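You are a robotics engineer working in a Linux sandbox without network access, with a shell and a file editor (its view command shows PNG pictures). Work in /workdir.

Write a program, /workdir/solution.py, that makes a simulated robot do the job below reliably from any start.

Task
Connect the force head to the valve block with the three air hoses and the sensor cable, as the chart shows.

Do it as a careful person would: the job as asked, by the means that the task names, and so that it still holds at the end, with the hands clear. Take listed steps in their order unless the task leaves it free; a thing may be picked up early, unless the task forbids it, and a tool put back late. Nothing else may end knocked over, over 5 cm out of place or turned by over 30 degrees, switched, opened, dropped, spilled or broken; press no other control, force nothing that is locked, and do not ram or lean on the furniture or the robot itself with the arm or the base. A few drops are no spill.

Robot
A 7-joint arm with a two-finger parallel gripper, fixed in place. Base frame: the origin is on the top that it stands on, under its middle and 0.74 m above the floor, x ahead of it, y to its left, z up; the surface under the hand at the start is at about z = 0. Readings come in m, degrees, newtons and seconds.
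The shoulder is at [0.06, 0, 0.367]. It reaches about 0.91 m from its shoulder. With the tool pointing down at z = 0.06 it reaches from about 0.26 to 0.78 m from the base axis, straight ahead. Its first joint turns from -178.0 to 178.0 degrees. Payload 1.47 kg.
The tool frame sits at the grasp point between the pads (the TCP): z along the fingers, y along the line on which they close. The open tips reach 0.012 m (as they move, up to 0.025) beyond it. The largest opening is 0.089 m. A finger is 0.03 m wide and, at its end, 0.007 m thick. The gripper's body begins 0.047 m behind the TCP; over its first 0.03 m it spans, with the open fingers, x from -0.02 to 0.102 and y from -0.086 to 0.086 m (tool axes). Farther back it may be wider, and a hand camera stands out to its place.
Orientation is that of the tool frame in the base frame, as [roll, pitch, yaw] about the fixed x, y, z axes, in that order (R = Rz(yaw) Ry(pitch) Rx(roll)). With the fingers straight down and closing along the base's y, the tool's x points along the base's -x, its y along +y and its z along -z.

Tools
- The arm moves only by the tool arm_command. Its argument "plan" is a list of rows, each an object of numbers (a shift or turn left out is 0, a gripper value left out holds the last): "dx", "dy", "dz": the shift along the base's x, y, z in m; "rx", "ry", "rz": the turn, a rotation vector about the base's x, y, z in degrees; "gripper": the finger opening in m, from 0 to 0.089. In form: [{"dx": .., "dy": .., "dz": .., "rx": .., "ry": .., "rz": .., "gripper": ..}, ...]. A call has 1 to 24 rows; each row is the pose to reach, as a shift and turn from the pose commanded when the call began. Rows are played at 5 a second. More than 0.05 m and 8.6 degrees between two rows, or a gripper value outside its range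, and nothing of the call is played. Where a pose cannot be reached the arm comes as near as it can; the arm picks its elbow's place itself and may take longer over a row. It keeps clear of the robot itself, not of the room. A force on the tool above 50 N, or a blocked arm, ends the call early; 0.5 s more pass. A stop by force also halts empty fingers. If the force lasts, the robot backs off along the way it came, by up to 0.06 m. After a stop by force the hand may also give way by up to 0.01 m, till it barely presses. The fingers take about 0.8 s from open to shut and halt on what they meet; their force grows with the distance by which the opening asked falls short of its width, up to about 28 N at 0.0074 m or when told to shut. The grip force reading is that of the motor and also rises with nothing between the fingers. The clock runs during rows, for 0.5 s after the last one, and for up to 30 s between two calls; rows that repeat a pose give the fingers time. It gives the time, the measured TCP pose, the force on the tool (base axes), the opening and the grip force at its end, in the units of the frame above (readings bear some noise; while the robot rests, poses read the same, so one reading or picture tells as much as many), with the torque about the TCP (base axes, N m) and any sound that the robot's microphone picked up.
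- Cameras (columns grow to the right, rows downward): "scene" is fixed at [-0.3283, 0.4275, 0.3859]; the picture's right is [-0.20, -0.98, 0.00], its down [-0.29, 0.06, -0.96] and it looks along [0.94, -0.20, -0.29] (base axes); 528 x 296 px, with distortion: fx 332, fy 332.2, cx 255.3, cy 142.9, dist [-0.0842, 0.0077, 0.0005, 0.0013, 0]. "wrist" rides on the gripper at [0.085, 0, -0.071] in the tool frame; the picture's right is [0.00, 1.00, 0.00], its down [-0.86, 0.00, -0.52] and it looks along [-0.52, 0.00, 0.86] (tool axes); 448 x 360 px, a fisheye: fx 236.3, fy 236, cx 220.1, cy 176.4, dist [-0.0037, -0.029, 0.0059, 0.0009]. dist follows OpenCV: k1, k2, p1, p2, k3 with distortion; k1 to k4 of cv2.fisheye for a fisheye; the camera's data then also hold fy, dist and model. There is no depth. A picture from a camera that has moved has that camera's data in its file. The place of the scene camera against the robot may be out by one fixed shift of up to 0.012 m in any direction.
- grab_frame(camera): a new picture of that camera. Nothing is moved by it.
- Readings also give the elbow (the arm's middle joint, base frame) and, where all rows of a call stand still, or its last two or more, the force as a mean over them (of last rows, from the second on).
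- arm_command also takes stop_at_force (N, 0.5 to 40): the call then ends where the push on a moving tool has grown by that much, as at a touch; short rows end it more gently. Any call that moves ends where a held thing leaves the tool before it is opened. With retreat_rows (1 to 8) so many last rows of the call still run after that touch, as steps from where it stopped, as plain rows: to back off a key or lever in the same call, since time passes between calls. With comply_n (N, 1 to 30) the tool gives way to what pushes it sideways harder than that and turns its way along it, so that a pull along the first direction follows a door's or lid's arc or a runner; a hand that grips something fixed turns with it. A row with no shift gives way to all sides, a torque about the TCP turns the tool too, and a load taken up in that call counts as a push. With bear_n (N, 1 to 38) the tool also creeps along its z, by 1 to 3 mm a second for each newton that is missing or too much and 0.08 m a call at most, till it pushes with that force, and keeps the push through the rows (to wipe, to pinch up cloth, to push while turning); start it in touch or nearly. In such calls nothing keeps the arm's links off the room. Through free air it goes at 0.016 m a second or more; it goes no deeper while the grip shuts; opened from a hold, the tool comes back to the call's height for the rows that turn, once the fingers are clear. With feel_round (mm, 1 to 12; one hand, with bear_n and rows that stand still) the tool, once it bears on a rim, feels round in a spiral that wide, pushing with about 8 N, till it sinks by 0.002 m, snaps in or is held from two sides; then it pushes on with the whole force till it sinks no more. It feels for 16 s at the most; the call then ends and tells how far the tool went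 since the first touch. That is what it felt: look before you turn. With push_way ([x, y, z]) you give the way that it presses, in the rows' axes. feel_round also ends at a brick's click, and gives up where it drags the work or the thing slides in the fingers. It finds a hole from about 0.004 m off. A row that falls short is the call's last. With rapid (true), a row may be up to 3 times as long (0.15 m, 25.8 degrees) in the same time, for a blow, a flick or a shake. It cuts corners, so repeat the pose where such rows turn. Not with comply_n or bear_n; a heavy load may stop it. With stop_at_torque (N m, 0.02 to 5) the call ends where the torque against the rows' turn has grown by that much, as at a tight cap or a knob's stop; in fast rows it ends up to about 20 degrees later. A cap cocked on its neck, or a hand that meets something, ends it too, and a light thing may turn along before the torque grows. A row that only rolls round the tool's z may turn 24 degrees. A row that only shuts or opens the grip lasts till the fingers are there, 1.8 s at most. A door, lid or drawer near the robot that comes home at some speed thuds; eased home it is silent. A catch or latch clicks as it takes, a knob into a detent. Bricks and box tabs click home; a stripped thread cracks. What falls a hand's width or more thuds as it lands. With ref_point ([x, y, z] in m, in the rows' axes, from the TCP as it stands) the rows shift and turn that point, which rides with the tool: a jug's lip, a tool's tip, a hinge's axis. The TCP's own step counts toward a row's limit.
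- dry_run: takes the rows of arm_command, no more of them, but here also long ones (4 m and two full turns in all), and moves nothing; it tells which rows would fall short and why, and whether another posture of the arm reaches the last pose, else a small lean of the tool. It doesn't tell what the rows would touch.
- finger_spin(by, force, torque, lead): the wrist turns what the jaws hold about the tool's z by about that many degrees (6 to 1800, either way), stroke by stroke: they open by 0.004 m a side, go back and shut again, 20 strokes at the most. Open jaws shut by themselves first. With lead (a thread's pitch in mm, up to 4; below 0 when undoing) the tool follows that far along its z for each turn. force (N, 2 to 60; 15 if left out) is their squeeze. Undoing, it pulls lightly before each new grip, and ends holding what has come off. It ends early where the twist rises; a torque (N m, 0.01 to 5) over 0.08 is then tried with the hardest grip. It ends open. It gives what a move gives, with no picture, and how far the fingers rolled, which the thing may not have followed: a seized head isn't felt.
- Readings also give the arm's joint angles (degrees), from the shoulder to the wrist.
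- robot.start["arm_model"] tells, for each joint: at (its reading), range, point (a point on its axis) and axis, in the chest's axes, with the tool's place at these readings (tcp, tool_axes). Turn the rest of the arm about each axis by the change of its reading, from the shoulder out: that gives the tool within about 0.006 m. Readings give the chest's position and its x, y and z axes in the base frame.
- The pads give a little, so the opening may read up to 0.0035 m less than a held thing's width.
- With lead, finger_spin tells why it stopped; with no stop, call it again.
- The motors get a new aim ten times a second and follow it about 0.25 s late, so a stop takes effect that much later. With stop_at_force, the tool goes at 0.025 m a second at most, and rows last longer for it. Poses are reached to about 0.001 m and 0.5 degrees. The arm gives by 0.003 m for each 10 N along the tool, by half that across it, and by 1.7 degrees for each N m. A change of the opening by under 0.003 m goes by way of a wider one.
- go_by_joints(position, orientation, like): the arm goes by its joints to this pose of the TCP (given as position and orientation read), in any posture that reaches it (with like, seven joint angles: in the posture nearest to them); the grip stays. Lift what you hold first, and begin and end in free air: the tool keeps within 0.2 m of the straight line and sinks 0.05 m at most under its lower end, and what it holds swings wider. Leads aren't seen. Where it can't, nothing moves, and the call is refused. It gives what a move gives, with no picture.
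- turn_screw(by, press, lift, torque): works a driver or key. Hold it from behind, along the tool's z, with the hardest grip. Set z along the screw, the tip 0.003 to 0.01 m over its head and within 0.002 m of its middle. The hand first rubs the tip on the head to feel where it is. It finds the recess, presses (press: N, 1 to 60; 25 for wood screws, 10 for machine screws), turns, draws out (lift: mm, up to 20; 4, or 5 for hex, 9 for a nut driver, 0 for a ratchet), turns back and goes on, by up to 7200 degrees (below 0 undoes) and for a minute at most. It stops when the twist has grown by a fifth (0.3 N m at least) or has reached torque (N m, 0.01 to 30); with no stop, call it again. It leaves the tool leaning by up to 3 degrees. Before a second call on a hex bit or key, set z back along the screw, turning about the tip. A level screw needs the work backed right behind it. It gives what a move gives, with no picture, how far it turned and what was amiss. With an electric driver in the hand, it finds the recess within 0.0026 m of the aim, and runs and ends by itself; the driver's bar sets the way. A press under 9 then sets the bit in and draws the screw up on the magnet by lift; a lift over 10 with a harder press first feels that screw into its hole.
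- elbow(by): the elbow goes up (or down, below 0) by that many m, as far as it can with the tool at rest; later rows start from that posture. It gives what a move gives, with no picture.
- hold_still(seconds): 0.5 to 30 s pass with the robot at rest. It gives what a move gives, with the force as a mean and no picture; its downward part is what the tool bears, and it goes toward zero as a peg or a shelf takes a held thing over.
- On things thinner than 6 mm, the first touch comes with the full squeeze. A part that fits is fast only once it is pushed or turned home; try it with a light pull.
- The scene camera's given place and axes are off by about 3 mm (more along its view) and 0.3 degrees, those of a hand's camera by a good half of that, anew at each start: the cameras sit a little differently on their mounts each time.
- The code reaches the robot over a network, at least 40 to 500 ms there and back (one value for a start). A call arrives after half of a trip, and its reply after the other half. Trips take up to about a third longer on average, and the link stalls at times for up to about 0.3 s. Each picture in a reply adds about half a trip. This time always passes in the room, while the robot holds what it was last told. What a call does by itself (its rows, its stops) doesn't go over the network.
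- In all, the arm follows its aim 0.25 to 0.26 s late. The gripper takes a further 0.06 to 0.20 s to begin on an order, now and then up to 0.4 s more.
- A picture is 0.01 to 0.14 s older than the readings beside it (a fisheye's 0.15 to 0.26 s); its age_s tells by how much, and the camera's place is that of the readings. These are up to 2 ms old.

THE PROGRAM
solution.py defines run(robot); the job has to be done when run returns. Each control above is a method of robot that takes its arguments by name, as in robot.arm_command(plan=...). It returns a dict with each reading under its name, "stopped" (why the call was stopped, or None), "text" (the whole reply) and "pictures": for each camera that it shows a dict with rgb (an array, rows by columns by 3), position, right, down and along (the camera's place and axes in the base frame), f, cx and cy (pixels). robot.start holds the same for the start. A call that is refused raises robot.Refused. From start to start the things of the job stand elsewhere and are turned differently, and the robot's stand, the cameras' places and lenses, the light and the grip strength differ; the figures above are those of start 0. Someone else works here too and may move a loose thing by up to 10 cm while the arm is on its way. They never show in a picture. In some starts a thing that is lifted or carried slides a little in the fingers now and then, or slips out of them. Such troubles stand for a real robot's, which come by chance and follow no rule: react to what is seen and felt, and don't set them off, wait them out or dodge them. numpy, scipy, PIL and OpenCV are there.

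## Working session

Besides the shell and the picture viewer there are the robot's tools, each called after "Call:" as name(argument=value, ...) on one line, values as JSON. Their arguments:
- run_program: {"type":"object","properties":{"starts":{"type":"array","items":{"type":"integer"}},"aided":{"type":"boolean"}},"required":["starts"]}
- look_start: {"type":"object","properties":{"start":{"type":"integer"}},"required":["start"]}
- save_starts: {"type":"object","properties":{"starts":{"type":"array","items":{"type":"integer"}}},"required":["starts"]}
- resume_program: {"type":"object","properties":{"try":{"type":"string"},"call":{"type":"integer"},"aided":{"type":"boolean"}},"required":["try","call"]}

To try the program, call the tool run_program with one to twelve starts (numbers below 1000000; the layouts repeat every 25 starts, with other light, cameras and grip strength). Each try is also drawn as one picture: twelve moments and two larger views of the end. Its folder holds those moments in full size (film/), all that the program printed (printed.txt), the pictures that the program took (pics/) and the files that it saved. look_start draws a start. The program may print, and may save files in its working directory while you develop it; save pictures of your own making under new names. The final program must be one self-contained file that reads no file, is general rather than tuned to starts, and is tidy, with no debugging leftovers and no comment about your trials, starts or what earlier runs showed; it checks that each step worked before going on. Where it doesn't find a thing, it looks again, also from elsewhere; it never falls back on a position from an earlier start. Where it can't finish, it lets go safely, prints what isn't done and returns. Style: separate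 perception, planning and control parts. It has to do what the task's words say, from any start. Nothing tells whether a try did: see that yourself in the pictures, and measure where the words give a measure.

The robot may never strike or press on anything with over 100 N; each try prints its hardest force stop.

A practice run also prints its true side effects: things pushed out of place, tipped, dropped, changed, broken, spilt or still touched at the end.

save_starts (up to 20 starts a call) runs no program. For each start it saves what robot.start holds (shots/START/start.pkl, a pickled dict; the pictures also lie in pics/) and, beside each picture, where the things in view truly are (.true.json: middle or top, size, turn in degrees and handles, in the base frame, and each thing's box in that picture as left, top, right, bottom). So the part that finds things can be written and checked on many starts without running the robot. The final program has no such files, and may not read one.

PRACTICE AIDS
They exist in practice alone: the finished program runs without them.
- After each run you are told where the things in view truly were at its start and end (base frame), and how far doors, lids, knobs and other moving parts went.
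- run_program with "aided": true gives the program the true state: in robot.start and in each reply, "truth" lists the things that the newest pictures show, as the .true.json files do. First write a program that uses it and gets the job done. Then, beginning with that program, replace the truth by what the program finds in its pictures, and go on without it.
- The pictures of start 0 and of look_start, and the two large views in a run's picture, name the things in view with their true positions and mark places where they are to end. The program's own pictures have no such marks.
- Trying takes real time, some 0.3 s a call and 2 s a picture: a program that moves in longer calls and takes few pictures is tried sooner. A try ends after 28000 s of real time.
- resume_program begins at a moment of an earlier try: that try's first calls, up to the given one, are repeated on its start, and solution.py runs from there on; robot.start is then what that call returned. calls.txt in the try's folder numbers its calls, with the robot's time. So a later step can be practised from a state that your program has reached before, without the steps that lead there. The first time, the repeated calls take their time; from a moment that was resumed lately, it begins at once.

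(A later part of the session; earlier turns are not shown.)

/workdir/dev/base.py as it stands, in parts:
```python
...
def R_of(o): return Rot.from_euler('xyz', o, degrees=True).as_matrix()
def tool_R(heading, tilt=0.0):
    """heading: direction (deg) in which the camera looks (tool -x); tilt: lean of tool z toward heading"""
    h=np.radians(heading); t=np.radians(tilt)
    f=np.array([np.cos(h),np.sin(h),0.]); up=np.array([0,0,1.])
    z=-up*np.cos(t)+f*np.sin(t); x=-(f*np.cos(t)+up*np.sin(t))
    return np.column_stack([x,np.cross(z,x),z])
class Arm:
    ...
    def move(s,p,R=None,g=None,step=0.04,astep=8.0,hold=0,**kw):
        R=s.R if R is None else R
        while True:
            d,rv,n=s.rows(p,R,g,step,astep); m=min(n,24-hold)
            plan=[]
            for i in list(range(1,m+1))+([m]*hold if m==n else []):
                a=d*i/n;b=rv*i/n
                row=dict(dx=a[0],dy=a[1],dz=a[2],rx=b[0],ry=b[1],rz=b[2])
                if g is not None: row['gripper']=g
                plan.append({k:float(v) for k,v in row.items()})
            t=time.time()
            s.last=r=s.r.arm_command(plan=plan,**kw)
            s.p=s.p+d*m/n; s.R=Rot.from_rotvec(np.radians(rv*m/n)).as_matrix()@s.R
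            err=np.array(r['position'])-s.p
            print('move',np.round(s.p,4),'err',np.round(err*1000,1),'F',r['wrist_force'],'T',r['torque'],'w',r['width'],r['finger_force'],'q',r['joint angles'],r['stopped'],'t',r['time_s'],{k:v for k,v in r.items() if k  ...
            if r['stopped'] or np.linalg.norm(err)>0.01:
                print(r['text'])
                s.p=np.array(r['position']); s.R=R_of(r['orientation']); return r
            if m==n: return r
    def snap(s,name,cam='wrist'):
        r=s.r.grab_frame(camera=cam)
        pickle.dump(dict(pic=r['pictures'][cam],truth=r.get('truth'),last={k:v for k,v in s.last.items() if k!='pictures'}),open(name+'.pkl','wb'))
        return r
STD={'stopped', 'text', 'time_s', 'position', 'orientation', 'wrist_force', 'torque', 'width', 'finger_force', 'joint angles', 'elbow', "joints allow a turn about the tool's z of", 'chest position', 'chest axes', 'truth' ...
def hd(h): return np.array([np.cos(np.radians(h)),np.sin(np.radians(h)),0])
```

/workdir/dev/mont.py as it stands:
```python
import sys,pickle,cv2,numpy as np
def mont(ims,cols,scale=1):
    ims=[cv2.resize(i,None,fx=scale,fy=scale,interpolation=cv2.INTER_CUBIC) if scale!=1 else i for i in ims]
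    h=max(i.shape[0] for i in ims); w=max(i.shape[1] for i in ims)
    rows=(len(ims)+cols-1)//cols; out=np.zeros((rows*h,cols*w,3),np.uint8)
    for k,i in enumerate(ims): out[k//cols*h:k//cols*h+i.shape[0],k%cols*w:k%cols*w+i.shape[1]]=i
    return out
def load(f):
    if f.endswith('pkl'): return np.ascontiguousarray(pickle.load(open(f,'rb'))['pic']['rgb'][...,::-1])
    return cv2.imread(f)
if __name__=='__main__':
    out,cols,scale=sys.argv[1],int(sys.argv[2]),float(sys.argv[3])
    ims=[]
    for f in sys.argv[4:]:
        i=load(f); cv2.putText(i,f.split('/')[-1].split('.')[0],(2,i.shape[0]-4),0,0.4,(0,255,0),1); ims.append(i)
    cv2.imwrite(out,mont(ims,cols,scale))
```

```bash
cd /workdir; sed -e 's/ q \[[^]]*\]//' -e 's/^move //' runs/005_start0/printed.txt | cut -c1-210; D=runs/005_start0; python3 dev/mont.py tmp/a.png 4 1.1 $D/r{1,2,3,4,5,6,i36,i32,i24,7,9,11}.pkl;  python3 dev/mont.py tmp/b.png 4 1.1 $D/y{1,2,3,4,5,6,i36,i32,i24,7,9,11}.pkl
```

```text
[0.45 0.25 0.35] err [0.3 1.  0.5] F [0.6, 0.4, -0.3] T [-0.02, 0.0, 0.0] w 0.0888 0.0 None t 3.0 {}
[0.316  0.3445 0.15  ] err [-0.8 -0.1  0. ] F [0.8, -0.5, -0.5] T [0.0, 0.01, -0.03] w 0.0347 0.1 None t 5.2 {}
[0.316  0.3445 0.08  ] err [ 0.4 -0.4  0.6] F [0.2, 0.4, 0.4] T [-0.03, 0.01, -0.03] w 0.0347 0.1 None t 8.8 {'mean force': [-0.01, 0.12, 0.4]}
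[0.316  0.3445 0.035 ] err [0.5 0.2 0. ] F [-0.7, 0.5, 0.2] T [-0.01, 0.01, 0.0] w 0.0298 0.1 None t 10.2 {'mean force': [0.43, 0.19, -0.3]}
[0.316  0.3445 0.015 ] err [ 0.1 -0.1 10. ] F [-0.3, -0.3, 0.3] T [-0.04, -0.03, -0.02] w 0.0298 0.4 stopped in row 1: the force on the tool changed by as much as was asked; the commanded pose now lies on the r
time_s: 11.7
position: [0.3161, 0.3444, 0.025]
orientation: [-179.9, 0.1, -8.8]
wrist_force: [-0.3, -0.3, 0.3]
torque: [-0.04, -0.03, -0.02]
width: 0.0298
finger_force: 0.4
joint angles: [76.2, 34.4, -17.8, 132.8, 36.4, 17.3, 35.0]
elbow: [0.1248, 0.1979, 0.5807]
joints allow a turn about the tool's z of: [160.0, -280.0]
chest position: [-0.0, -0.0001, 0.3668]
chest axes: [[1.0, 0.0, 0.0], [0.0, 1.0, 0.0], [0.0, 0.0, 1.0]]
stopped in row 1: the force on the tool changed by as much as was asked; the commanded pose now lies on the row's line, as far along as the tool got
touch [0.3161, 0.3444, 0.025]
[0.316  0.3445 0.028 ] err [ 0.  -0.2  0. ] F [0.0, 0.6, 0.3] T [-0.02, -0.01, 0.01] w 0.0298 0.0 None t 12.9 {'mean force': [-0.27, -0.18, 0.24]}
[0.316  0.3445 0.028 ] err [ 0.  -0.2 -0.1] F [-0.4, -0.3, 0.9] T [0.02, 0.01, -0.05] w 0.0148 27.5 None t 14.9 {'mean force': [0.03, 0.08, -0.08]}
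[0.316  0.3445 0.088 ] err [-0.8  0.2  0.1] F [-0.3, 0.2, -0.7] T [-0.02, 0.03, -0.03] w 0.0148 28.6 None t 16.4 {'mean force': [-0.36, 0.02, 0.3]}
[0.357  0.1757 0.0854] err [-0.7 -0.1 -0.2] F [-0.1, -0.2, 0.1] T [-0.01, 0.02, -0.03] w 0.0148 28.1 None t 20.1 {'mean force': [0.21, -0.17, -0.38]}
[0.357  0.1507 0.0754] err [-1.   0.5  1.3] F [0.1, 0.0, -0.5] T [-0.03, 0.03, -0.03] w 0.0148 27.7 None t 21.4 {'mean force': [0.31, -0.18, -0.33]}
[0.357  0.1457 0.0754] err [-1.3  0.1  0.7] F [0.6, -0.7, -1.3] T [-0.01, 0.02, -0.03] w 0.0148 28.1 None t 22.7 {'mean force': [0.1, -0.05, -0.24]}
[0.357  0.1447 0.0754] err [-0.4 -0.1  0.8] F [0.3, 0.3, 0.3] T [0.01, -0.01, -0.05] w 0.0148 28.5 None t 24.1 {'mean force': [0.03, -0.08, 0.12]}
[0.357  0.1437 0.0754] err [-0.8 -0.1  0.7] F [0.2, 0.3, -0.7] T [-0.01, 0.0, -0.03] w 0.0148 27.9 None t 25.3 {'mean force': [0.0, 0.25, -0.66]}
[0.357  0.1427 0.0754] err [-0.8  0.2  0.4] F [0.0, 0.4, -0.3] T [0.01, -0.01, 0.0] w 0.0148 28.2 None t 26.4 {'mean force': [0.09, 0.15, -0.58]}
[0.357  0.1417 0.0754] err [-0.9  0.2  0.7] F [0.3, 0.9, -0.1] T [0.02, -0.03, -0.01] w 0.0148 28.3 None t 27.6 {'mean force': [0.23, -0.14, -0.36]}
[0.357  0.1407 0.0754] err [0.  0.6 0.2] F [0.8, -0.1, 0.5] T [0.0, 0.02, 0.01] w 0.0148 27.6 None t 28.9 {'mean force': [0.35, -0.09, -0.1]}
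[0.357  0.1397 0.0754] err [-0.5 -0.5  0.2] F [-0.1, -0.1, 0.3] T [-0.02, -0.01, -0.03] w 0.0148 27.9 None t 30.0 {'mean force': [0.09, 0.0, 0.15]}
[0.357  0.1387 0.0754] err [-0.5  0.5  0.2] F [0.4, 0.2, 0.4] T [-0.03, -0.01, -0.02] w 0.0148 27.8 None t 31.2 {'mean force': [-0.02, -0.4, 0.19]}
[0.357  0.1377 0.0754] err [ 0.3 -0.8 -0.2] F [-0.6, 0.0, 0.1] T [-0.02, -0.02, -0.01] w 0.0148 28.4 None t 32.4 {'mean force': [0.08, 0.22, 0.04]}
[0.357  0.1367 0.0754] err [ 0.3  0.2 -0.2] F [0.2, 0.9, -1.0] T [-0.02, 0.02, 0.0] w 0.0148 27.5 None t 33.7 {'mean force': [0.03, -0.33, -0.21]}
[0.357  0.1357 0.0754] err [-0.1  0.  -0.4] F [0.7, 0.3, -0.9] T [-0.02, -0.01, -0.04] w 0.0148 28.0 None t 34.9 {'mean force': [-0.29, -0.16, -0.96]}
[0.357  0.1347 0.0754] err [-0.3  0.1 -0.7] F [0.0, -0.2, 0.0] T [-0.02, -0.03, 0.02] w 0.0148 28.0 None t 36.0 {'mean force': [0.19, -0.3, -0.37]}
[0.357  0.1337 0.0754] err [-0.5  0.  -0.5] F [-0.4, -0.4, -0.5] T [-0.01, -0.02, 0.02] w 0.0148 27.7 None t 37.2 {'mean force': [-0.22, -0.18, -0.21]}
[0.357  0.1327 0.0754] err [-0.1  1.  -0.8] F [-0.8, 1.9, 0.0] T [0.02, 0.01, -0.07] w 0.0148 27.3 None t 38.5 {'mean force': [-0.57, 2.71, -0.31]}
[0.357  0.1317 0.0754] err [-0.2  1.9 -0.6] F [-0.5, 3.8, -1.1] T [0.11, 0.01, 0.0] w 0.0148 27.5 None t 39.6 {'mean force': [0.13, 3.59, -1.16]}
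[0.357  0.1307 0.0754] err [-0.2  2.9 -0.4] F [-1.6, 6.6, -1.5] T [0.18, -0.02, -0.06] w 0.0148 28.3 None t 40.8 {'mean force': [-1.19, 6.58, -1.96]}
[0.357  0.1297 0.0754] err [-0.1  3.9 -0.3] F [-1.1, 5.9, -1.9] T [0.16, 0.02, -0.03] w 0.0148 28.1 None t 42.0 {'mean force': [-1.38, 6.54, -1.43]}
[0.357  0.1287 0.0754] err [ 0.1  4.8 -0.1] F [-2.1, 10.5, -0.9] T [0.2, 0.0, -0.09] w 0.0148 28.0 None t 43.2 {'mean force': [-1.99, 10.26, -0.59]}
[0.357  0.1277 0.0754] err [ 0.5  5.7 -0.1] F [-2.8, 10.2, -0.3] T [0.24, 0.07, -0.13] w 0.0148 27.8 None t 44.4 {'mean force': [-2.87, 10.86, -0.57]}
[0.357  0.1267 0.0754] err [0.6 6.6 0.2] F [-0.8, 13.3, -3.6] T [0.4, 0.02, -0.07] w 0.0148 28.2 None t 45.6 {'mean force': [-1.23, 12.48, -1.93]}
[0.357  0.1257 0.0754] err [0.7 7.5 0.5] F [-1.5, 13.7, -1.4] T [0.32, 0.03, -0.02] w 0.0148 27.9 None t 46.8 {'mean force': [-1.52, 13.97, -2.68]}
[0.357  0.1247 0.0754] err [1.1 8.3 1. ] F [-3.2, 17.4, -2.9] T [0.45, 0.05, -0.09] w 0.0148 27.8 None t 48.0 {'mean force': [-2.24, 17.76, -3.25]}
[0.357  0.1237 0.0754] err [3.5 2.4 0.6] F [2.9, 3.8, 0.0] T [0.11, -0.06, 0.1] w 0.0148 28.5 None t 49.2 {'mean force': [2.56, 8.58, -1.05]}
[0.357  0.1227 0.0754] err [3.4 3.2 0.7] F [4.9, 4.8, -3.0] T [0.13, -0.1, 0.11] w 0.0148 28.2 None t 50.3 {'mean force': [5.32, 5.22, -3.23]}
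[0.357  0.1217 0.0754] err [3.4 3.7 0.8] F [6.1, 6.8, -8.2] T [0.3, -0.17, 0.21] w 0.0148 28.1 None t 51.5 {'mean force': [6.81, 6.63, -8.29]}
[0.357  0.1207 0.0754] err [3.4 4.2 0.8] F [7.5, 8.5, -5.5] T [0.3, -0.14, 0.16] w 0.0148 27.8 None t 52.8 {'mean force': [5.92, 8.14, -5.7]}
[0.357  0.1197 0.0754] err [3.4 5.2 0.8] F [6.7, 8.4, -5.3] T [0.31, -0.12, 0.1] w 0.0148 27.8 None t 53.9 {'mean force': [6.21, 8.12, -5.99]}
[0.357  0.1187 0.0754] err [3.5 5.7 0.8] F [5.0, 9.7, -9.2] T [0.4, -0.16, 0.12] w 0.0148 28.3 None t 55.1 {'mean force': [5.53, 9.74, -8.51]}
[0.357  0.1197 0.0754] err [3.5 4.7 0.7] F [6.5, 7.1, -4.2] T [0.27, -0.09, 0.13] w 0.0148 27.7 None t 56.6 {'mean force': [5.63, 7.26, -5.42]}
[0.357  0.1207 0.0754] err [3.5 3.7 0.7] F [6.6, 6.9, -5.5] T [0.29, -0.14, 0.13] w 0.0148 27.9 None t 57.7 {'mean force': [5.9, 6.94, -5.33]}
[0.357  0.1217 0.0754] err [3.6 2.7 0.7] F [6.0, 4.8, -3.0] T [0.17, -0.13, 0.11] w 0.0148 28.6 None t 58.9 {'mean force': [5.76, 5.23, -3.72]}
[0.357  0.1227 0.0754] err [3.7 1.8 0.6] F [4.3, 2.6, -3.0] T [0.11, -0.1, 0.1] w 0.0148 28.2 None t 60.1 {'mean force': [5.32, 3.46, -2.56]}
[0.357  0.1237 0.0754] err [3.7 0.8 0.6] F [5.5, 2.5, -5.7] T [0.18, -0.11, 0.17] w 0.0148 28.5 None t 61.2 {'mean force': [6.02, 1.23, -5.45]}
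[0.357  0.1247 0.0754] err [ 3.7 -0.2  0.5] F [6.4, -0.3, -3.5] T [0.1, -0.15, 0.13] w 0.0148 27.6 None t 62.4 {'mean force': [5.73, -0.19, -4.77]}
[0.357  0.1257 0.0754] err [ 3.7 -1.   0.4] F [6.4, -5.2, -3.5] T [0.02, -0.18, 0.2] w 0.0148 27.9 None t 63.6 {'mean force': [6.5, -4.41, -3.28]}
[0.357  0.1267 0.0754] err [ 3.4 -0.6  0.6] F [6.3, -4.1, -3.2] T [-0.07, -0.14, 0.17] w 0.0148 27.4 None t 64.7 {'mean force': [6.37, -4.15, -3.16]}
[0.357  0.1277 0.0754] err [ 3.4 -1.6  0.6] F [7.6, -4.7, -2.0] T [-0.02, -0.15, 0.16] w 0.0148 27.9 None t 65.9 {'mean force': [6.71, -3.89, -3.06]}
[0.357  0.1287 0.0754] err [ 3.5 -1.3  0.5] F [4.9, -3.6, 0.1] T [-0.08, -0.14, 0.14] w 0.0148 27.6 None t 67.1 {'mean force': [5.49, -2.74, 0.46]}
[0.357  0.1297 0.0754] err [ 3.5 -1.4  0.6] F [5.1, -3.9, -1.0] T [-0.04, -0.09, 0.13] w 0.0148 27.5 None t 68.2 {'mean force': [4.55, -3.29, -1.1]}
[0.357  0.1307 0.0754] err [ 3.3 -0.7  0.7] F [6.8, -1.5, -4.0] T [0.05, -0.14, 0.19] w 0.0148 27.7 None t 69.4 {'mean force': [5.95, -1.7, -3.38]}
[0.357  0.1297 0.0754] err [3.3 0.3 0.7] F [6.1, -0.5, -2.3] T [0.09, -0.13, 0.19] w 0.0148 27.7 None t 70.7 {'mean force': [6.15, -0.17, -3.97]}
[0.357  0.1297 0.0754] err [3.5 0.5 0.6] F [-0.4, -0.6, -0.1] T [0.0, 0.03, 0.01] w 0.0348 0.1 None t 73.1 {'mean force': [-0.24, 0.24, 0.16]}
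[0.357  0.1397 0.1554] err [-1.  -0.9 -2.3] F [0.1, -0.3, 0.3] T [0.02, -0.01, -0.01] w 0.0348 0.2 None t 74.6 {}
[0.45 0.2  0.33] err [-1.8 -1.4  0.6] F [0.0, 0.5, 0.1] T [0.01, -0.01, -0.01] w 0.0889 0.0 None t 76.4 {}
[0.31   0.2392 0.15  ] err [-1.3  0.1 -1.1] F [-0.2, 0.1, 0.3] T [-0.01, 0.0, -0.02] w 0.0353 0.1 None t 78.4 {}
[0.31   0.2392 0.08  ] err [0.7 0.6 0.2] F [0.0, 0.4, 0.4] T [0.03, 0.01, -0.02] w 0.0353 0.0 None t 81.5 {'mean force': [-0.01, 0.31, -0.19]}
[0.31   0.2392 0.035 ] err [ 0.  -0.7  0.1] F [-0.1, -0.5, -0.2] T [-0.01, -0.01, 0.02] w 0.0301 0.0 None t 83.0 {'mean force': [0.37, 0.09, -0.18]}
[0.31   0.2392 0.015 ] err [ 0.1 -0.9 15.7] F [0.1, -0.5, 2.8] T [0.04, 0.07, 0.01] w 0.0299 0.0 stopped in row 1: the force on the tool changed by as much as was asked; the commanded pose now lies on the row's
time_s: 84.2
position: [0.3101, 0.2383, 0.0307]
orientation: [179.8, 0.2, 3.8]
wrist_force: [0.1, -0.5, 2.8]
torque: [0.04, 0.07, 0.01]
width: 0.0299
finger_force: 0.0
joint angles: [51.5, 24.2, -3.9, 151.1, 18.0, 5.2, 26.2]
elbow: [0.1651, 0.1291, 0.6108]
joints allow a turn about the tool's z of: [190.0, -270.0]
chest position: [-0.0, -0.0001, 0.3668]
chest axes: [[1.0, 0.0, 0.0], [0.0, 1.0, 0.0], [0.0, 0.0, 1.0]]
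stopped in row 1: the force on the tool changed by as much as was asked; the commanded pose now lies on the row's line, as far along as the tool got
touch [0.3101, 0.2383, 0.0307]
[0.31   0.2392 0.0337] err [ 0.3  0.1 -0.9] F [-0.4, 0.4, 0.0] T [0.02, 0.03, 0.01] w 0.0304 0.0 None t 85.4 {'mean force': [0.16, 0.21, 0.22]}
[0.31   0.2392 0.0337] err [ 0.3  0.1 -0.9] F [0.0, 0.4, 0.7] T [0.0, -0.02, -0.02] w 0.0148 27.8 None t 87.9 {'mean force': [-0.22, 0.15, 0.1]}
[0.31   0.2392 0.0937] err [ 1.1  0.7 -0.9] F [0.4, 0.7, -0.2] T [0.0, 0.03, 0.01] w 0.0148 28.1 None t 89.3 {'mean force': [-0.4, 0.3, -0.2]}
[0.399  0.1755 0.0903] err [0.2 0.3 0.1] F [0.4, 0.7, 0.3] T [0.03, 0.01, -0.03] w 0.0148 28.1 None t 92.6 {'mean force': [-0.17, -0.22, 0.07]}
[0.399  0.1505 0.0803] err [-0.7  1.2 -0.2] F [-0.7, -0.4, -0.7] T [0.0, 0.01, -0.03] w 0.0148 28.1 None t 93.9 {'mean force': [0.07, -0.32, -0.07]}
[0.399  0.1455 0.0803] err [-0.5  2.2 -0.4] F [0.1, 0.2, -0.3] T [0.0, -0.02, -0.02] w 0.0148 28.4 None t 95.2 {'mean force': [0.07, -0.06, -0.26]}
[0.399  0.1445 0.0803] err [-0.4  1.6  0.3] F [-0.3, -0.9, 0.1] T [-0.02, 0.01, -0.01] w 0.0148 28.4 None t 96.5 {'mean force': [0.28, -0.03, -0.13]}
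[0.399  0.1435 0.0803] err [-0.6  1.6 -0.1] F [0.0, -0.4, -0.1] T [0.0, 0.01, -0.03] w 0.0148 27.9 None t 97.6 {'mean force': [-0.01, 0.3, -0.31]}
[0.399  0.1425 0.0803] err [-0.6  1.  -0.4] F [-0.4, 0.1, -0.6] T [-0.02, 0.02, -0.01] w 0.0148 28.0 None t 98.8 {'mean force': [0.07, 0.21, -0.24]}
[0.399  0.1415 0.0803] err [-0.6  2.  -0.4] F [0.2, 1.1, -0.5] T [-0.02, 0.01, 0.0] w 0.0148 27.7 None t 100.0 {'mean force': [0.27, -0.18, -0.29]}
[0.399  0.1405 0.0803] err [ 0.1  1.8 -0.7] F [0.1, -0.1, -1.3] T [0.01, -0.01, -0.03] w 0.0148 28.0 None t 101.2 {'mean force': [-0.04, -0.09, -0.25]}
[0.399  0.1395 0.0803] err [ 0.   1.7 -0.6] F [0.6, -0.4, -0.1] T [0.0, -0.02, -0.01] w 0.0148 28.0 None t 102.4 {'mean force': [0.34, -0.07, -0.57]}
[0.399  0.1385 0.0803] err [-0.4  1.2 -0.7] F [0.7, 0.4, -0.5] T [-0.03, 0.01, -0.02] w 0.0148 28.3 None t 103.6 {'mean force': [0.1, -0.17, -0.23]}
[0.399  0.1375 0.0803] err [-0.5  1.  -0.7] F [0.1, 0.1, -0.9] T [-0.05, 0.0, -0.01] w 0.0148 28.1 None t 104.7 {'mean force': [0.07, 0.12, -0.09]}
[0.399  0.1365 0.0803] err [ 0.2  0.8 -0.9] F [0.5, 0.2, 0.7] T [-0.03, 0.02, -0.01] w 0.0148 28.1 None t 106.0 {'mean force': [-0.07, 0.04, -0.46]}
[0.399  0.1355 0.0803] err [-0.1  0.9 -1.1] F [1.1, 0.1, -0.2] T [-0.01, 0.01, -0.02] w 0.0148 28.0 None t 107.2 {'mean force': [0.17, -0.24, -0.57]}
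[0.399  0.1345 0.0803] err [-0.3  0.5 -0.3] F [0.4, -1.0, -1.1] T [-0.03, 0.0, 0.03] w 0.0148 28.0 None t 108.3 {'mean force': [0.1, -0.14, -0.24]}
[0.399  0.1335 0.0803] err [-0.6  0.6 -0.5] F [0.2, -0.6, -0.2] T [-0.02, 0.01, 0.0] w 0.0148 27.8 None t 109.5 {'mean force': [0.19, 0.2, -0.26]}
[0.399  0.1325 0.0803] err [ 0.2  1.4 -0.5] F [-0.5, 3.2, -0.5] T [0.05, 0.03, -0.06] w 0.0148 27.9 None t 110.8 {'mean force': [-0.41, 2.7, -0.4]}
[0.399  0.1315 0.0803] err [ 0.3  2.3 -0.4] F [-2.0, 4.9, 0.1] T [0.1, 0.06, -0.04] w 0.0148 28.2 None t 111.9 {'mean force': [-1.18, 4.73, -0.39]}
[0.399  0.1305 0.0803] err [ 0.3  3.2 -0.2] F [0.2, 5.4, -1.5] T [0.16, -0.01, -0.04] w 0.0148 27.8 None t 113.1 {'mean force': [0.17, 5.49, -1.02]}
[0.399  0.1295 0.0803] err [ 0.1  4.2 -0. ] F [0.0, 6.1, -1.7] T [0.21, -0.02, -0.02] w 0.0148 27.9 None t 114.3 {'mean force': [0.94, 7.48, -1.59]}
[0.399  0.1285 0.0803] err [0.  5.1 0.4] F [0.3, 8.8, -0.4] T [0.18, -0.02, -0.04] w 0.0148 27.6 None t 115.5 {'mean force': [0.16, 8.39, -0.03]}
[0.399  0.1275 0.0803] err [0.1 6.1 0.4] F [-0.6, 9.3, 0.2] T [0.19, 0.03, -0.02] w 0.0148 28.2 None t 116.7 {'mean force': [-1.15, 9.06, 0.24]}
[0.399  0.1265 0.0803] err [0.2 7.  0.4] F [-0.9, 11.5, 0.3] T [0.22, 0.0, -0.07] w 0.0148 27.7 None t 117.8 {'mean force': [-1.19, 10.58, 0.17]}
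[0.399  0.1255 0.0803] err [0.4 7.9 0.4] F [-2.9, 13.1, 0.3] T [0.31, 0.06, -0.12] w 0.0148 27.9 None t 119.0 {'mean force': [-2.1, 13.49, 0.12]}
[0.399  0.1245 0.0803] err [0.8 8.8 0.4] F [-1.4, 15.3, 0.1] T [0.38, 0.08, -0.12] w 0.0148 28.1 None t 120.3 {'mean force': [-2.12, 15.34, -0.25]}
[0.399  0.1235 0.0803] err [1.  9.8 0.4] F [-1.1, 15.3, -0.1] T [0.4, 0.05, -0.08] w 0.0148 27.8 None t 121.5 {'mean force': [-1.53, 15.47, -0.37]}
[0.399  0.1225 0.0803] err [ 1.2 10.7  0.5] F [-1.5, 17.6, -1.3] T [0.47, 0.04, -0.08] w 0.0148 28.2 None t 122.6 {'mean force': [-1.87, 17.3, -1.05]}
time_s: 122.6
position: [0.4002, 0.1332, 0.0808]
orientation: [-180.0, -1.4, 90.5]
wrist_force: [-1.5, 17.6, -1.3]
mean force: [-1.87, 17.3, -1.05]
torque: [0.47, 0.04, -0.08]
width: 0.0148
finger_force: 28.2
joint angles: [21.1, 14.4, 0.4, 150.6, 4.7, 14.6, -73.5]
elbow: [0.1762, 0.0457, 0.6352]
joints allow a turn about the tool's z of: [290.0, -150.0]
chest position: [-0.0, -0.0001, 0.3668]
chest axes: [[1.0, 0.0, 0.0], [0.0, 1.0, 0.0], [0.0, 0.0, 1.0]]
[0.399  0.1215 0.0803] err [3.2 0.7 1.8] F [4.3, 15.5, 0.4] T [0.33, -0.07, 0.03] w 0.0148 28.1 None t 123.8 {'mean force': [3.27, 15.54, 0.11]}
[0.399  0.1205 0.0803] err [3.3 1.3 1.8] F [3.0, 17.3, -0.5] T [0.33, -0.07, 0.0] w 0.0148 27.9 None t 125.1 {'mean force': [3.0, 17.44, -0.13]}
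[0.399  0.1195 0.0803] err [3.2 2.1 1.7] F [3.1, 20.1, -0.7] T [0.32, -0.06, 0.01] w 0.0148 28.1 None t 126.2 {'mean force': [3.46, 20.04, -0.94]}
[0.399  0.1185 0.0803] err [3.2 3.1 1.7] F [3.1, 22.3, -1.2] T [0.18, -0.06, -0.01] w 0.0148 28.4 None t 127.4 {'mean force': [4.02, 22.0, -1.05]}
[0.399  0.1195 0.0803] err [3.2 2.1 1.7] F [2.7, 22.3, -1.3] T [0.17, -0.11, -0.07] w 0.0148 27.9 None t 128.7 {'mean force': [3.64, 21.92, -1.5]}
[0.399  0.1205 0.0803] err [3.2 1.1 1.7] F [3.2, 19.8, -1.5] T [0.25, -0.12, 0.02] w 0.0148 27.8 None t 129.8 {'mean force': [3.47, 20.28, -0.73]}
[0.399  0.1215 0.0803] err [3.3 0.  1.7] F [3.5, 15.9, -0.2] T [0.24, -0.1, 0.05] w 0.0148 27.5 None t 131.0 {'mean force': [2.76, 16.27, 0.67]}
[0.399  0.1225 0.0803] err [ 3.3 -1.   1.7] F [2.7, 15.9, 0.0] T [0.26, -0.09, 0.02] w 0.0148 27.9 None t 132.2 {'mean force': [2.88, 16.01, 0.51]}
[0.399  0.1235 0.0803] err [ 3.3 -2.   1.6] F [4.7, 15.0, -0.2] T [0.2, -0.13, 0.0] w 0.0148 27.3 None t 133.4 {'mean force': [3.91, 13.96, -0.07]}
[0.399  0.1245 0.0803] err [ 3.3 -3.   1.6] F [3.7, 12.0, 0.0] T [0.24, -0.11, 0.06] w 0.0148 27.6 None t 134.6 {'mean force': [3.75, 12.24, 0.66]}
[0.399  0.1255 0.0803] err [ 3.4 -3.9  1.6] F [4.4, 10.3, 0.7] T [0.17, -0.12, 0.07] w 0.0148 27.9 None t 135.8 {'mean force': [3.33, 10.71, 1.18]}
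[0.399  0.1265 0.0803] err [ 3.4 -4.9  1.6] F [4.6, 8.7, 0.0] T [0.11, -0.15, 0.13] w 0.0148 28.0 None t 136.9 {'mean force': [4.76, 8.26, 0.83]}
[0.399  0.1275 0.0803] err [ 3.4 -5.9  1.5] F [4.1, 7.1, 1.0] T [0.08, -0.09, 0.1] w 0.0148 27.3 None t 138.1 {'mean force': [4.77, 6.98, 1.32]}
[0.399  0.1285 0.0803] err [ 3.5 -6.8  1.5] F [4.1, 4.4, 1.3] T [0.03, -0.08, 0.08] w 0.0148 28.0 None t 139.3 {'mean force': [4.24, 4.9, 1.92]}
[0.399  0.1295 0.0803] err [ 3.5 -7.7  1.4] F [4.4, 3.7, 2.2] T [-0.05, -0.14, 0.09] w 0.0148 28.1 None t 140.4 {'mean force': [4.11, 3.25, 2.58]}
[0.399  0.1305 0.0803] err [ 3.5 -8.7  1.4] F [6.2, 2.0, -0.1] T [-0.06, -0.18, 0.13] w 0.0148 27.4 None t 141.6 {'mean force': [6.19, 0.36, -0.4]}
[0.399  0.1295 0.0803] err [ 3.5 -7.7  1.4] F [6.0, 2.8, 1.9] T [-0.11, -0.14, 0.11] w 0.0148 28.2 None t 142.9 {'mean force': [5.68, 2.36, 1.94]}
[0.399  0.1295 0.0803] err [ 3.4 -7.8  1.2] F [0.4, -0.8, 0.6] T [0.0, 0.03, 0.02] w 0.0348 0.0 None t 145.2 {'mean force': [-0.07, 0.17, -0.07]}
[0.399  0.1395 0.1603] err [-1.7 -9.2 -1.2] F [0.2, 0.0, 0.3] T [-0.01, -0.01, 0.02] w 0.0348 0.1 None t 146.7 {}
[0.45 0.2  0.33] err [-3.  -8.7 -2.7] F [0.5, 0.7, 0.0] T [0.04, -0.02, -0.02] w 0.089 0.1 None t 148.4 {}
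```

View /workdir/tmp/a.png

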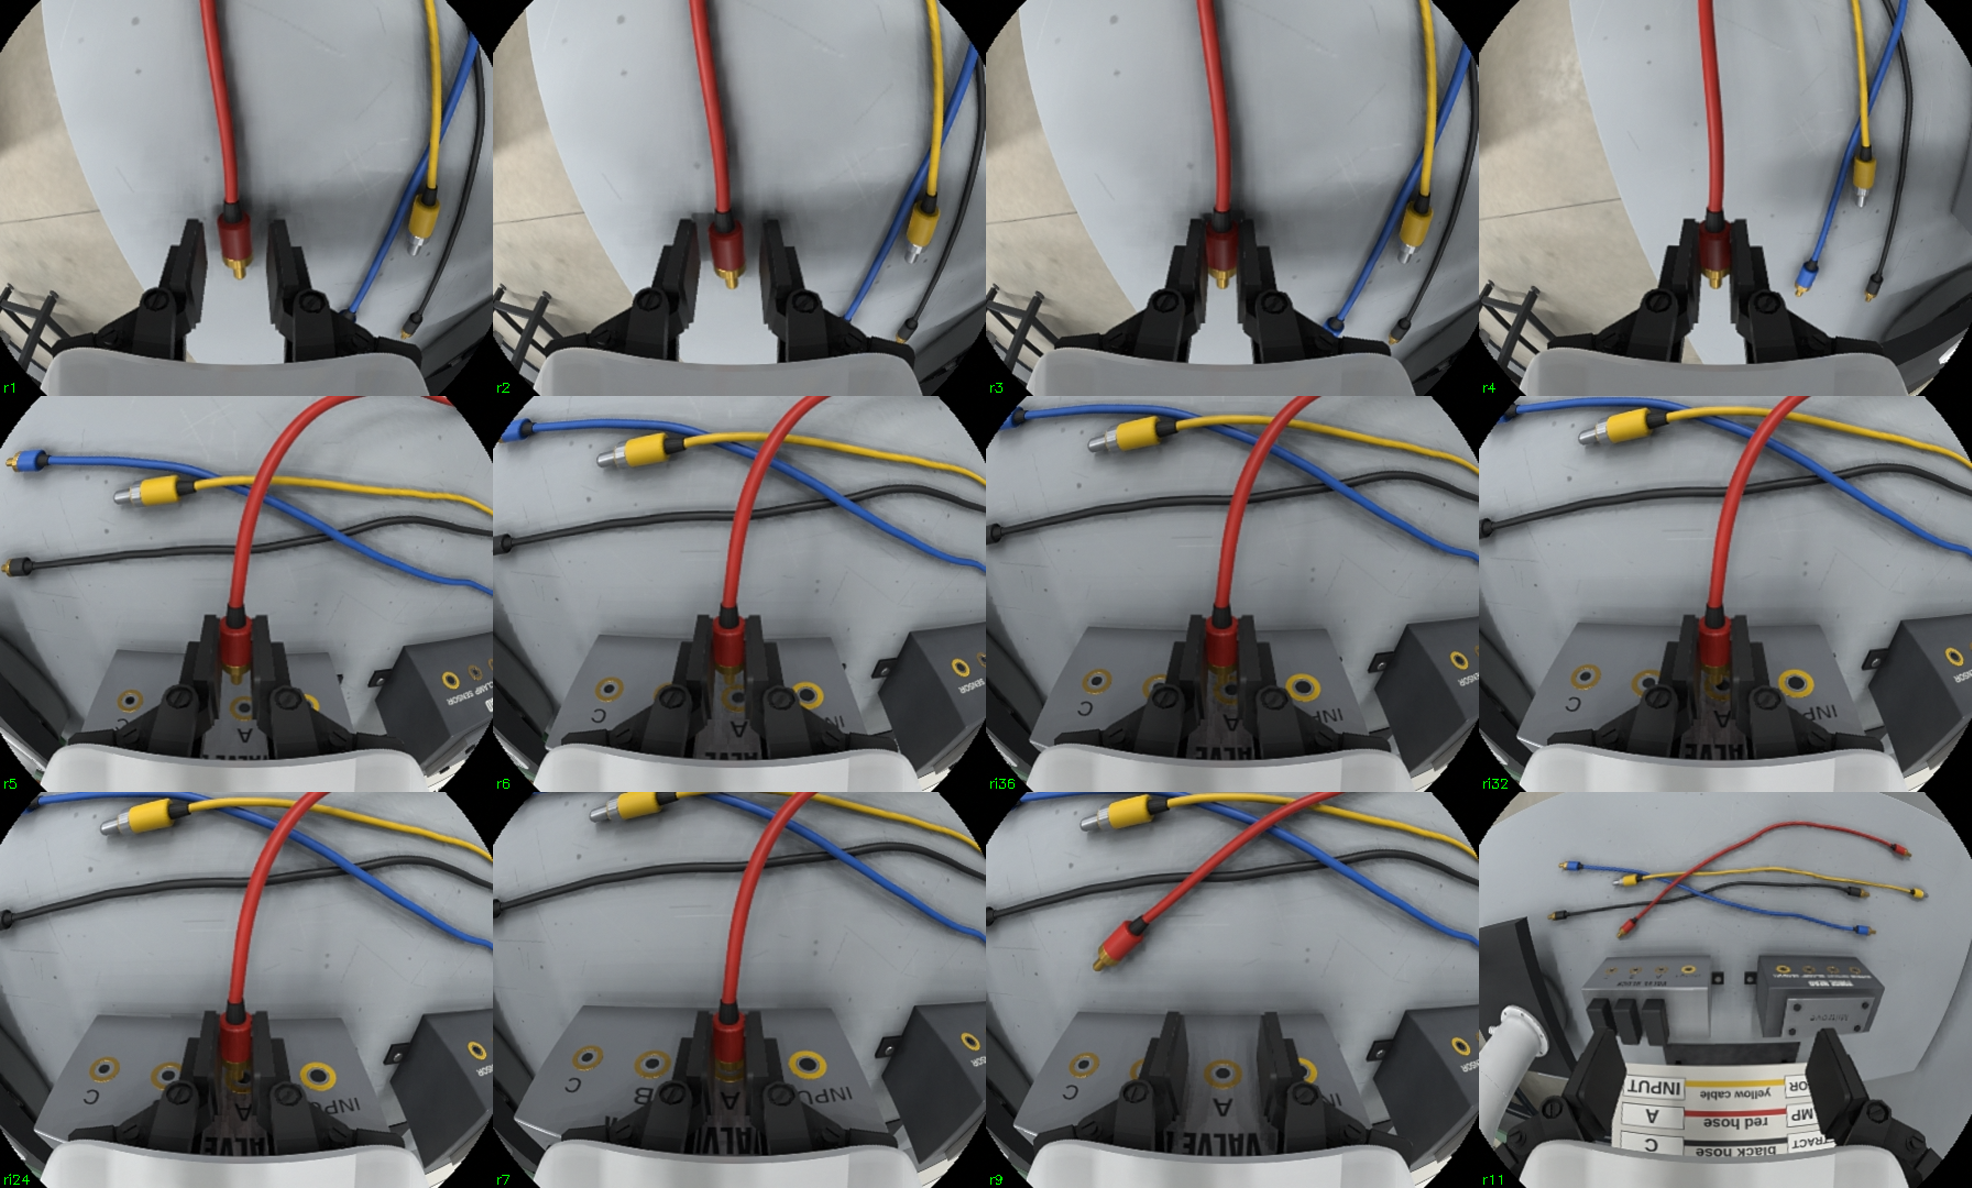

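```bash
cd /workdir; python3 - <<'EOF'
s=open('dev/base.py').read()
a=s.index("            print('move'"); b=s.index("            if m==n: return r")
s=s[:a]+'''            extra=[l[:150] for l in r['text'].split('\\n') if l.split(':')[0] not in STD and not l.startswith('mean force')]
            if s.verbose or extra or np.linalg.norm(err)>0.004: print(np.round(s.p,4),'at',r['position'],'F',r.get('mean force',r['wrist_force']),'w',r['width'],extra,[k for k in r if k not in STD and k!='mean force'])
            if r['stopped']:
                u=d/(np.linalg.norm(d)+1e-9); s.p=s.p+u*(err@u); return r
            if kw.get('bear_n') or kw.get('comply_n'): s.p=np.array(r['position']); s.R=R_of(r['orientation'])
'''+s[b:]
s=s.replace("s.n=0","s.n=0; s.verbose=False")
open('dev/base.py','w').write(s)
EOF
cat dev/base.py > solution.py; cat >> solution.py <<'EOF'
def pick(a,c,h,name,tilt=0):
    t=np.radians(tilt)
    c=np.array([c[0],c[1],0])-hd(h)*(0.004+0.018*np.tan(t))
    a.move(c+[0,0,0.15],tool_R(-90 if abs(h)>150 else h),g=0.035)
    a.move(c+[0,0,0.08],tool_R(h,tilt),g=0.035,hold=2); a.snap(name+'0')
    a.move(c+[0,0,0.040],g=0.030,hold=2); a.snap(name+'1')
    a.move(c+[0,0,0.015],stop_at_force=3); 
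    z=a.last['position'][2]
    a.move(c+[0,0,z+0.0015],hold=2); a.snap(name+'2')
    a.move(a.p,g=0.0,hold=4); a.snap(name+'3')
    zg=a.last['position'][2]; print('zg',zg,a.last['width'])
    a.move(a.p+[0,0,0.06],hold=2); a.snap(name+'4')
    return zg
def front(a,port,zg,name,tilt=0):
    port=np.array(port)+[0,0,zg-0.0075]
    a.move(port+[0,0.07,0.01],tool_R(-90,tilt),hold=2); a.snap(name+'5')
    a.move(port+[0,0.045,0.0],hold=2); a.snap(name+'6')
    return port
def leave(a,name):
    a.move(a.p,g=0.03,hold=4); a.snap(name+'9')
    a.move(a.p+[0,0.01,0.08],hold=1); a.snap(name+'10')
def pulls(a):
    for f in (5,10,15,20,30):
        print('pull',f); r=a.move(a.p+[0,0.03,0],stop_at_force=f,step=0.003); a.move(a.p,hold=2)
        if not r['stopped']: break
def run(robot):
    a=Arm(robot)
    a.move([0.45,0.25,0.35],tool_R(-90))
    k=0
    for p,h,t in [((0.47,0.2,0.25),-90,30),((0.35,0.2,0.13),-90,30),((0.6,0.2,0.13),-90,30),((0.42,0.2,0.15),-45,20),((0.52,0.2,0.15),-135,20),((0.47,0.15,0.2),-90,0),((0.3,0.3,0.25),-135,10),((0.33,0.2,0.25),-179,10),((0.3,0.3,0.12),-135,20)]:
        a.move(p,tool_R(h,t),hold=2); a.snap('c%d'%k); k+=1
    zg=pick(a,(0.313,0.345),171,'r')
    p=front(a,(0.3615,0.1057,0.055),zg,'r'); a.verbose=True
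    for f in (4,8,8,8,8):
        print('push',f); a.move(p+[0,0.0,0],stop_at_force=f,step=0.003); a.move(a.p,hold=2)
    a.snap('r7'); pulls(a)
    a.move(p+[0.003,0.045,0.002],hold=2)
    a.move(p+[0.003,0.0,0.002],stop_at_force=3,step=0.003)
    print('feel'); a.move(a.p,hold=2,bear_n=25,feel_round=6,push_way=[0,-1,0]); print(a.last['text'][-600:]); a.snap('r8')
    a.move(a.p,hold=2)
    leave(a,'r'); a.verbose=False
    zg=pick(a,(0.705,0.161),-6,'b',15)
    p=front(a,(0.6735,0.1057,0.055),zg,'b',15); a.verbose=True
    print('push'); a.move(p+[0,-0.01,0],stop_at_force=28,step=0.003); a.move(a.p,hold=2); a.snap('b7')
    leave(a,'b'); a.verbose=False
    zg=pick(a,(0.307,0.239),-176,'y')
    p=front(a,(0.403,0.1057,0.055),zg,'y'); a.verbose=True
    for f in (4,8,8,8,8):
        print('push',f); a.move(p+[0,0.0,0],stop_at_force=f,step=0.003); a.move(a.p,hold=2)
    a.snap('y7'); pulls(a)
    a.move(p+[0.0,0.045,0.0],hold=2)
    print('push'); a.move(p+[0,-0.01,0],stop_at_force=28,step=0.003); a.move(a.p,hold=2)
    leave(a,'y'); a.verbose=False
    a.move([0.45,0.2,0.3],tool_R(-90),g=0.089); a.snap('end')
EOF
```

```text
(no output)
```

Call:
run_program(starts=[0], aided=true)

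```text
start 0: the program ran to its end; ended at 147 s after 120 calls; force stops 2, the hardest at 50 N; side effects: none; picture: runs/006_start0/film.png
truly, at the start (base frame, m): red air hose middle [0.57, 0.325, 0.004]; red coupling middle [0.828, 0.304, 0.007], turned 82.0 degrees; red coupling middle [0.313, 0.345, 0.007], turned 81.0 degrees; blue air hose middle [0.453, 0.208, 0.005]; blue coupling middle [0.705, 0.161, 0.007], turned 84.0 degrees; blue coupling middle [0.206, 0.279, 0.007], turned 75.0 degrees; yellow sensor cable middle [0.565, 0.246, 0.004]; yellow connector middle [0.823, 0.248, 0.007], turned 88.0 degrees; yellow connector middle [0.307, 0.239, 0.008], turned -176.0 degrees; black air hose middle [0.421, 0.212, 0.004]; black coupling middle [0.677, 0.227, 0.007], turned 84.0 degrees; black coupling middle [0.164, 0.195, 0.007], turned 84.0 degrees
truly, at the end (base frame, m): red air hose middle [0.522, 0.265, 0.018]; red coupling middle [0.767, 0.324, 0.007], turned -63.0 degrees; red coupling middle [0.361, 0.118, 0.055], turned 69.0 degrees; blue air hose middle [0.453, 0.209, 0.005]; blue coupling middle [0.705, 0.161, 0.007], turned 82.0 degrees; blue coupling middle [0.205, 0.279, 0.007], turned 69.0 degrees; yellow sensor cable middle [0.561, 0.256, 0.017]; yellow connector middle [0.803, 0.25, 0.008], turned -104.0 degrees; yellow connector middle [0.403, 0.12, 0.056], turned -89.0 degrees; black air hose middle [0.421, 0.212, 0.004]; black coupling middle [0.677, 0.227, 0.007], turned 84.0 degrees; black coupling middle [0.164, 0.195, 0.007], turned 87.0 degrees
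 the tool changed by as much as was asked; the commanded pose now lies on the row's line, as far along as the tool got"] ['stops so far', 'stopped in row 3']
[0.403  0.1264 0.0816] at [0.4017, 0.1264, 0.0827] F [-2.08, 1.16, 0.47] w 0.0149 ['stops so far: 2, the hardest at 50 N'] ['stops so far']
push 8
[0.403  0.1057 0.0816] at [0.4017, 0.1261, 0.0827] F [-2.0, 0.4, -0.4] w 0.0149 ['stops so far: 2, the hardest at 50 N', "stopped in row 3: the force on the tool changed by as much as was asked; the commanded pose now lies on the row's line, as far along as the tool got"] ['stops so far', 'stopped in row 3']
[0.403  0.1261 0.0816] at [0.4017, 0.1261, 0.0827] F [-2.64, 1.2, 0.61] w 0.0149 ['stops so far: 2, the hardest at 50 N'] ['stops so far']
pull 5
[0.403  0.1561 0.0816] at [0.402, 0.1273, 0.0824] F [-3.4, 3.6, 0.3] w 0.0149 ['stops so far: 2, the hardest at 50 N', "stopped in row 3: the force on the tool changed by as much as was asked; the commanded pose now lies on the row's line, as far along as the tool got"] ['stops so far', 'stopped in row 3']
[0.403  0.1273 0.0816] at [0.4018, 0.1271, 0.0826] F [-3.15, 2.95, 1.44] w 0.0149 ['stops so far: 2, the hardest at 50 N'] ['stops so far']
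pull 10
[0.403  0.1573 0.0816] at [0.4035, 0.1556, 0.0821] F [0.9, 0.3, -0.8] w 0.0149 ['stops so far: 2, the hardest at 50 N'] ['stops so far']
[0.403  0.1573 0.0816] at [0.4033, 0.1555, 0.0821] F [-0.12, 0.08, -0.39] w 0.0149 ['stops so far: 2, the hardest at 50 N'] ['stops so far']
[0.403  0.1507 0.0816] at [0.4026, 0.1494, 0.082] F [-0.23, -0.37, -0.11] w 0.0149 ['stops so far: 2, the hardest at 50 N'] ['stops so far']
push
[0.403  0.0957 0.0816] at [0.4015, 0.1229, 0.0824] F [-0.5, 2.8, 0.0] w 0.0149 ['stops so far: 2, the hardest at 50 N', "stopped in row 16: the force on the tool changed by as much as was asked; the commanded pose now lies on the row's line, as far along as the tool got"] ['stops so far', 'stopped in row 16']
[0.403  0.1229 0.0816] at [0.4017, 0.1231, 0.0823] F [-2.67, 2.22, 1.45] w 0.0149 ['stops so far: 2, the hardest at 50 N'] ['stops so far']
[0.403  0.1229 0.0816] at [0.4017, 0.1231, 0.0823] F [-0.14, 0.03, -0.11] w 0.0298 ['stops so far: 2, the hardest at 50 N'] ['stops so far']
[0.403  0.1329 0.1616] at [0.4031, 0.1347, 0.1632] F [0.3, -0.2, -0.2] w 0.03 ['stops so far: 2, the hardest at 50 N'] ['stops so far']
[0.45 0.2  0.3 ] at [0.4502, 0.2015, 0.3025] F [-0.7, 0.0, 0.5] w 0.0888 ['stops so far: 2, the hardest at 50 N'] ['stops so far']
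```

```bash
cd /workdir; sed -e "s/'stops so far[^']*',* *//g" -e 's/: the force on the tool changed.*//' runs/006_start0/printed.txt | cut -c1-330 | head -75; D=runs/006_start0; python3 dev/mont.py tmp/a.png 4 1.0 $D/{c6,c7,c8,r7,b0,b1,b2,b3,y3,y7,y9,end}.pkl
```

```text
[0.317  0.3444 0.015 ] at [0.3157, 0.3462, 0.025] F [0.2, -0.4, 0.6] w 0.03 ["stopped in row 1
zg 0.0258 0.015
push 4
[0.3615 0.1057 0.0733] at [0.3613, 0.1335, 0.0721] F [-0.2, -0.7, 1.1] w 0.015 ["stopped in row 8
[0.3615 0.1335 0.0733] at [0.3614, 0.1336, 0.0721] F [0.1, 0.33, 0.25] w 0.015 [] []
push 8
[0.3615 0.1057 0.0733] at [0.3615, 0.1332, 0.0723] F [-0.7, 1.3, 2.6] w 0.015 ["stopped in row 3
[0.3615 0.1332 0.0733] at [0.3615, 0.1335, 0.072] F [-0.43, 1.64, 1.96] w 0.015 [] []
push 8
[0.3615 0.1057 0.0733] at [0.3615, 0.133, 0.0724] F [-0.7, 0.5, 2.3] w 0.015 ["stopped in row 3
[0.3615 0.133  0.0733] at [0.3617, 0.1335, 0.072] F [-1.3, 1.19, 2.17] w 0.015 [] []
push 8
[0.3615 0.1057 0.0733] at [0.3611, 0.1282, 0.0732] F [-2.1, -1.9, 3.5] w 0.015 ["stopped in row 4
[0.3615 0.1282 0.0733] at [0.3611, 0.1282, 0.0732] F [-1.04, -3.0, 3.69] w 0.015 [] []
push 8
[0.3615 0.1057 0.0733] at [0.3609, 0.1272, 0.0734] F [-1.6, -1.5, 3.7] w 0.015 ["stopped in row 3
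[0.3615 0.1272 0.0733] at [0.3611, 0.1273, 0.0733] F [-2.93, -1.18, 6.97] w 0.015 [] []
pull 5
[0.3615 0.1572 0.0733] at [0.3616, 0.1582, 0.0719] F [1.0, 0.4, 0.1] w 0.015 [] []
[0.3615 0.1572 0.0733] at [0.3616, 0.1581, 0.072] F [0.16, -0.34, -0.34] w 0.015 [] []
[0.3645 0.1507 0.0753] at [0.3649, 0.1511, 0.0745] F [-0.03, -0.01, -0.57] w 0.015 [] []
[0.3645 0.1057 0.0753] at [0.3645, 0.1343, 0.0744] F [-0.3, 0.8, -0.1] w 0.015 ["stopped in row 8
feel
[0.3645 0.1343 0.0753] at [0.3607, 0.1211, 0.0734] F [-0.2, 8.76, -0.32] w 0.015 ['the tool went since the first touch: [-0.0036, -0.0132, -0.0012]', 'heard: snap', 'stopped in row 3: it sank and bears again, or is held from two sides; the commanded pose is now the measured one'] ['the tool went since the first touch', 'heard', 
4]
orientation: [179.7, 0.0, 90.1]
wrist_force: [0.1, 1.7, -0.9]
mean force: [-0.2, 8.76, -0.32]
torque: [-0.23, -0.02, -0.09]
width: 0.015
finger_force: 27.5
joint angles: [20.7, 11.7, 0.9, 158.2, -1.9, 9.8, -66.7]
elbow: [0.1623, 0.0425, 0.6408]
joints allow a turn about the tool's z of: [290.0, -160.0]
the tool went since the first touch: [-0.0036, -0.0132, -0.0012]
chest position: [-0.0, -0.0001, 0.3668]
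chest axes: [[1.0, 0.0, 0.0], [0.0, 1.0, 0.0], [0.0, 0.0, 1.0]]
heard: snap
stopped in row 3: it sank and bears again, or is held from two sides; the commanded pose is now the measured one
[0.3645 0.1343 0.0753] at [0.3607, 0.1211, 0.0734] F [0.21, 1.34, -0.5] w 0.015 [] []
[0.3645 0.1343 0.0753] at [0.3607, 0.1213, 0.0734] F [-0.03, 1.2, 0.23] w 0.0295 [] []
[0.3645 0.1443 0.1553] at [0.3597, 0.1316, 0.1533] F [0.5, -0.4, 0.9] w 0.0295 [] []
[0.6962 0.1619 0.15  ] at [0.6925, 0.1503, 0.1474] F [0.7, -0.7, 0.3] w 0.0343 [] []
[0.6962 0.1619 0.08  ] at [0.6939, 0.1496, 0.0874] F [-10.66, 7.67, 39.26] w 0.0343 ['stopped in row 4: the force on the tool passed its limit at 50 N (the readings are from after the stop); the commanded pose is now the measured one'] ['stopped in row 4']
[0.6962 0.1619 0.04  ] at [0.6969, 0.1526, 0.0849] F [-0.4, -0.4, -0.7] w 0.0295 ['stopped in row 2: the force on the tool passed its limit at 50 N (the readings are from after the stop); the commanded pose is now the measured one'] ['stopped in row 2']
[0.6962 0.1619 0.015 ] at [0.6974, 0.153, 0.0846] F [-1.3, 1.7, 2.5] w 0.0295 ["stopped in row 1
[0.6962 0.1619 0.0861] at [0.6966, 0.1522, 0.0859] F [-0.2, 0.4, 0.12] w 0.0295 [] []
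[0.6962 0.1619 0.0861] at [0.6967, 0.1524, 0.086] F [-0.02, -0.04, -0.18] w 0.0002 [] []
zg 0.086 0.0002
[0.6962 0.1619 0.1461] at [0.6956, 0.1526, 0.1445] F [-0.35, 0.1, 0.1] w 0.0002 [] []
[0.6735 0.1757 0.1435] at [0.6733, 0.1669, 0.1428] F [-0.2, -0.19, -0.05] w 0.0002 [] []
[0.6735 0.1507 0.1335] at [0.6746, 0.1421, 0.1333] F [0.18, -0.08, -0.22] w 0.0002 [] []
push
[0.6735 0.0957 0.1335] at [0.6736, 0.1145, 0.1346] F [0.5, 1.1, -0.2] w 0.0002 ["stopped in row 19
[0.6735 0.1145 0.1335] at [0.6735, 0.1146, 0.1346] F [-0.42, 0.5, 0.35] w 0.0002 [] []
[0.6735 0.1145 0.1335] at [0.6737, 0.1153, 0.1347] F [0.48, 1.38, 0.45] w 0.0298 [] []
[0.6735 0.1245 0.2135] at [0.6749, 0.1247, 0.2152] F [0.5, 0.0, 0.3] w 0.0301 [] []
[0.311  0.2393 0.15  ] at [0.3099, 0.238, 0.1504] F [-0.3, -0.5, 0.0] w 0.0348 [] []
[0.311  0.2393 0.08  ] at [0.3115, 0.2395, 0.0812] F [0.12, 0.11, -0.25] w 0.0348 [] []
[0.311  0.2393 0.04  ] at [0.3102, 0.2397, 0.0404] F [0.19, 0.42, -0.17] w 0.03 [] []
[0.311  0.2393 0.015 ] at [0.3108, 0.24, 0.0319] F [1.0, -0.1, 2.5] w 0.03 ["stopped in row 1
[0.311  0.2393 0.0334] at [0.3107, 0.2397, 0.0341] F [-0.25, -0.12, 0.36] w 0.03 [] []
[0.311  0.2393 0.0334] at [0.3108, 0.2398, 0.0341] F [-0.14, -0.13, 0.01] w 0.0149 [] []
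zg 0.0341 0.0149
[0.311  0.2393 0.0934] at [0.3104, 0.2384, 0.094] F [-0.38, -0.1, -0.15] w 0.0149 [] []
[0.403  0.1757 0.0916] at [0.4027, 0.1765, 0.0922] F [-0.21, 0.29, -0.41] w 0.0149 [] []
[0.403  0.1507 0.0816] at [0.403, 0.1501, 0.0812] F [0.5, -0.24, -0.27] w 0.0149 [] []
push 4
[0.403  0.1057 0.0816] at [0.4027, 0.1329, 0.0818] F [-2.0, 0.2, 2.0] w 0.0149 ["stopped in row 8
[0.403  0.1329 0.0816] at [0.4027, 0.1329, 0.0818] F [-2.17, 1.44, 1.17] w 0.0149 [] []
push 8
[0.403  0.1057 0.0816] at [0.4022, 0.1321, 0.0826] F [-3.2, 0.0, 2.4] w 0.0149 ["stopped in row 3
[0.403  0.1321 0.0816] at [0.4022, 0.1321, 0.0826] F [-3.16, 0.05, 1.93] w 0.0149 [] []
push 8
[0.403  0.1057 0.0816] at [0.4018, 0.1265, 0.0827] F [-2.0, -1.0, 0.8] w 0.0149 ["stopped in row 5
```

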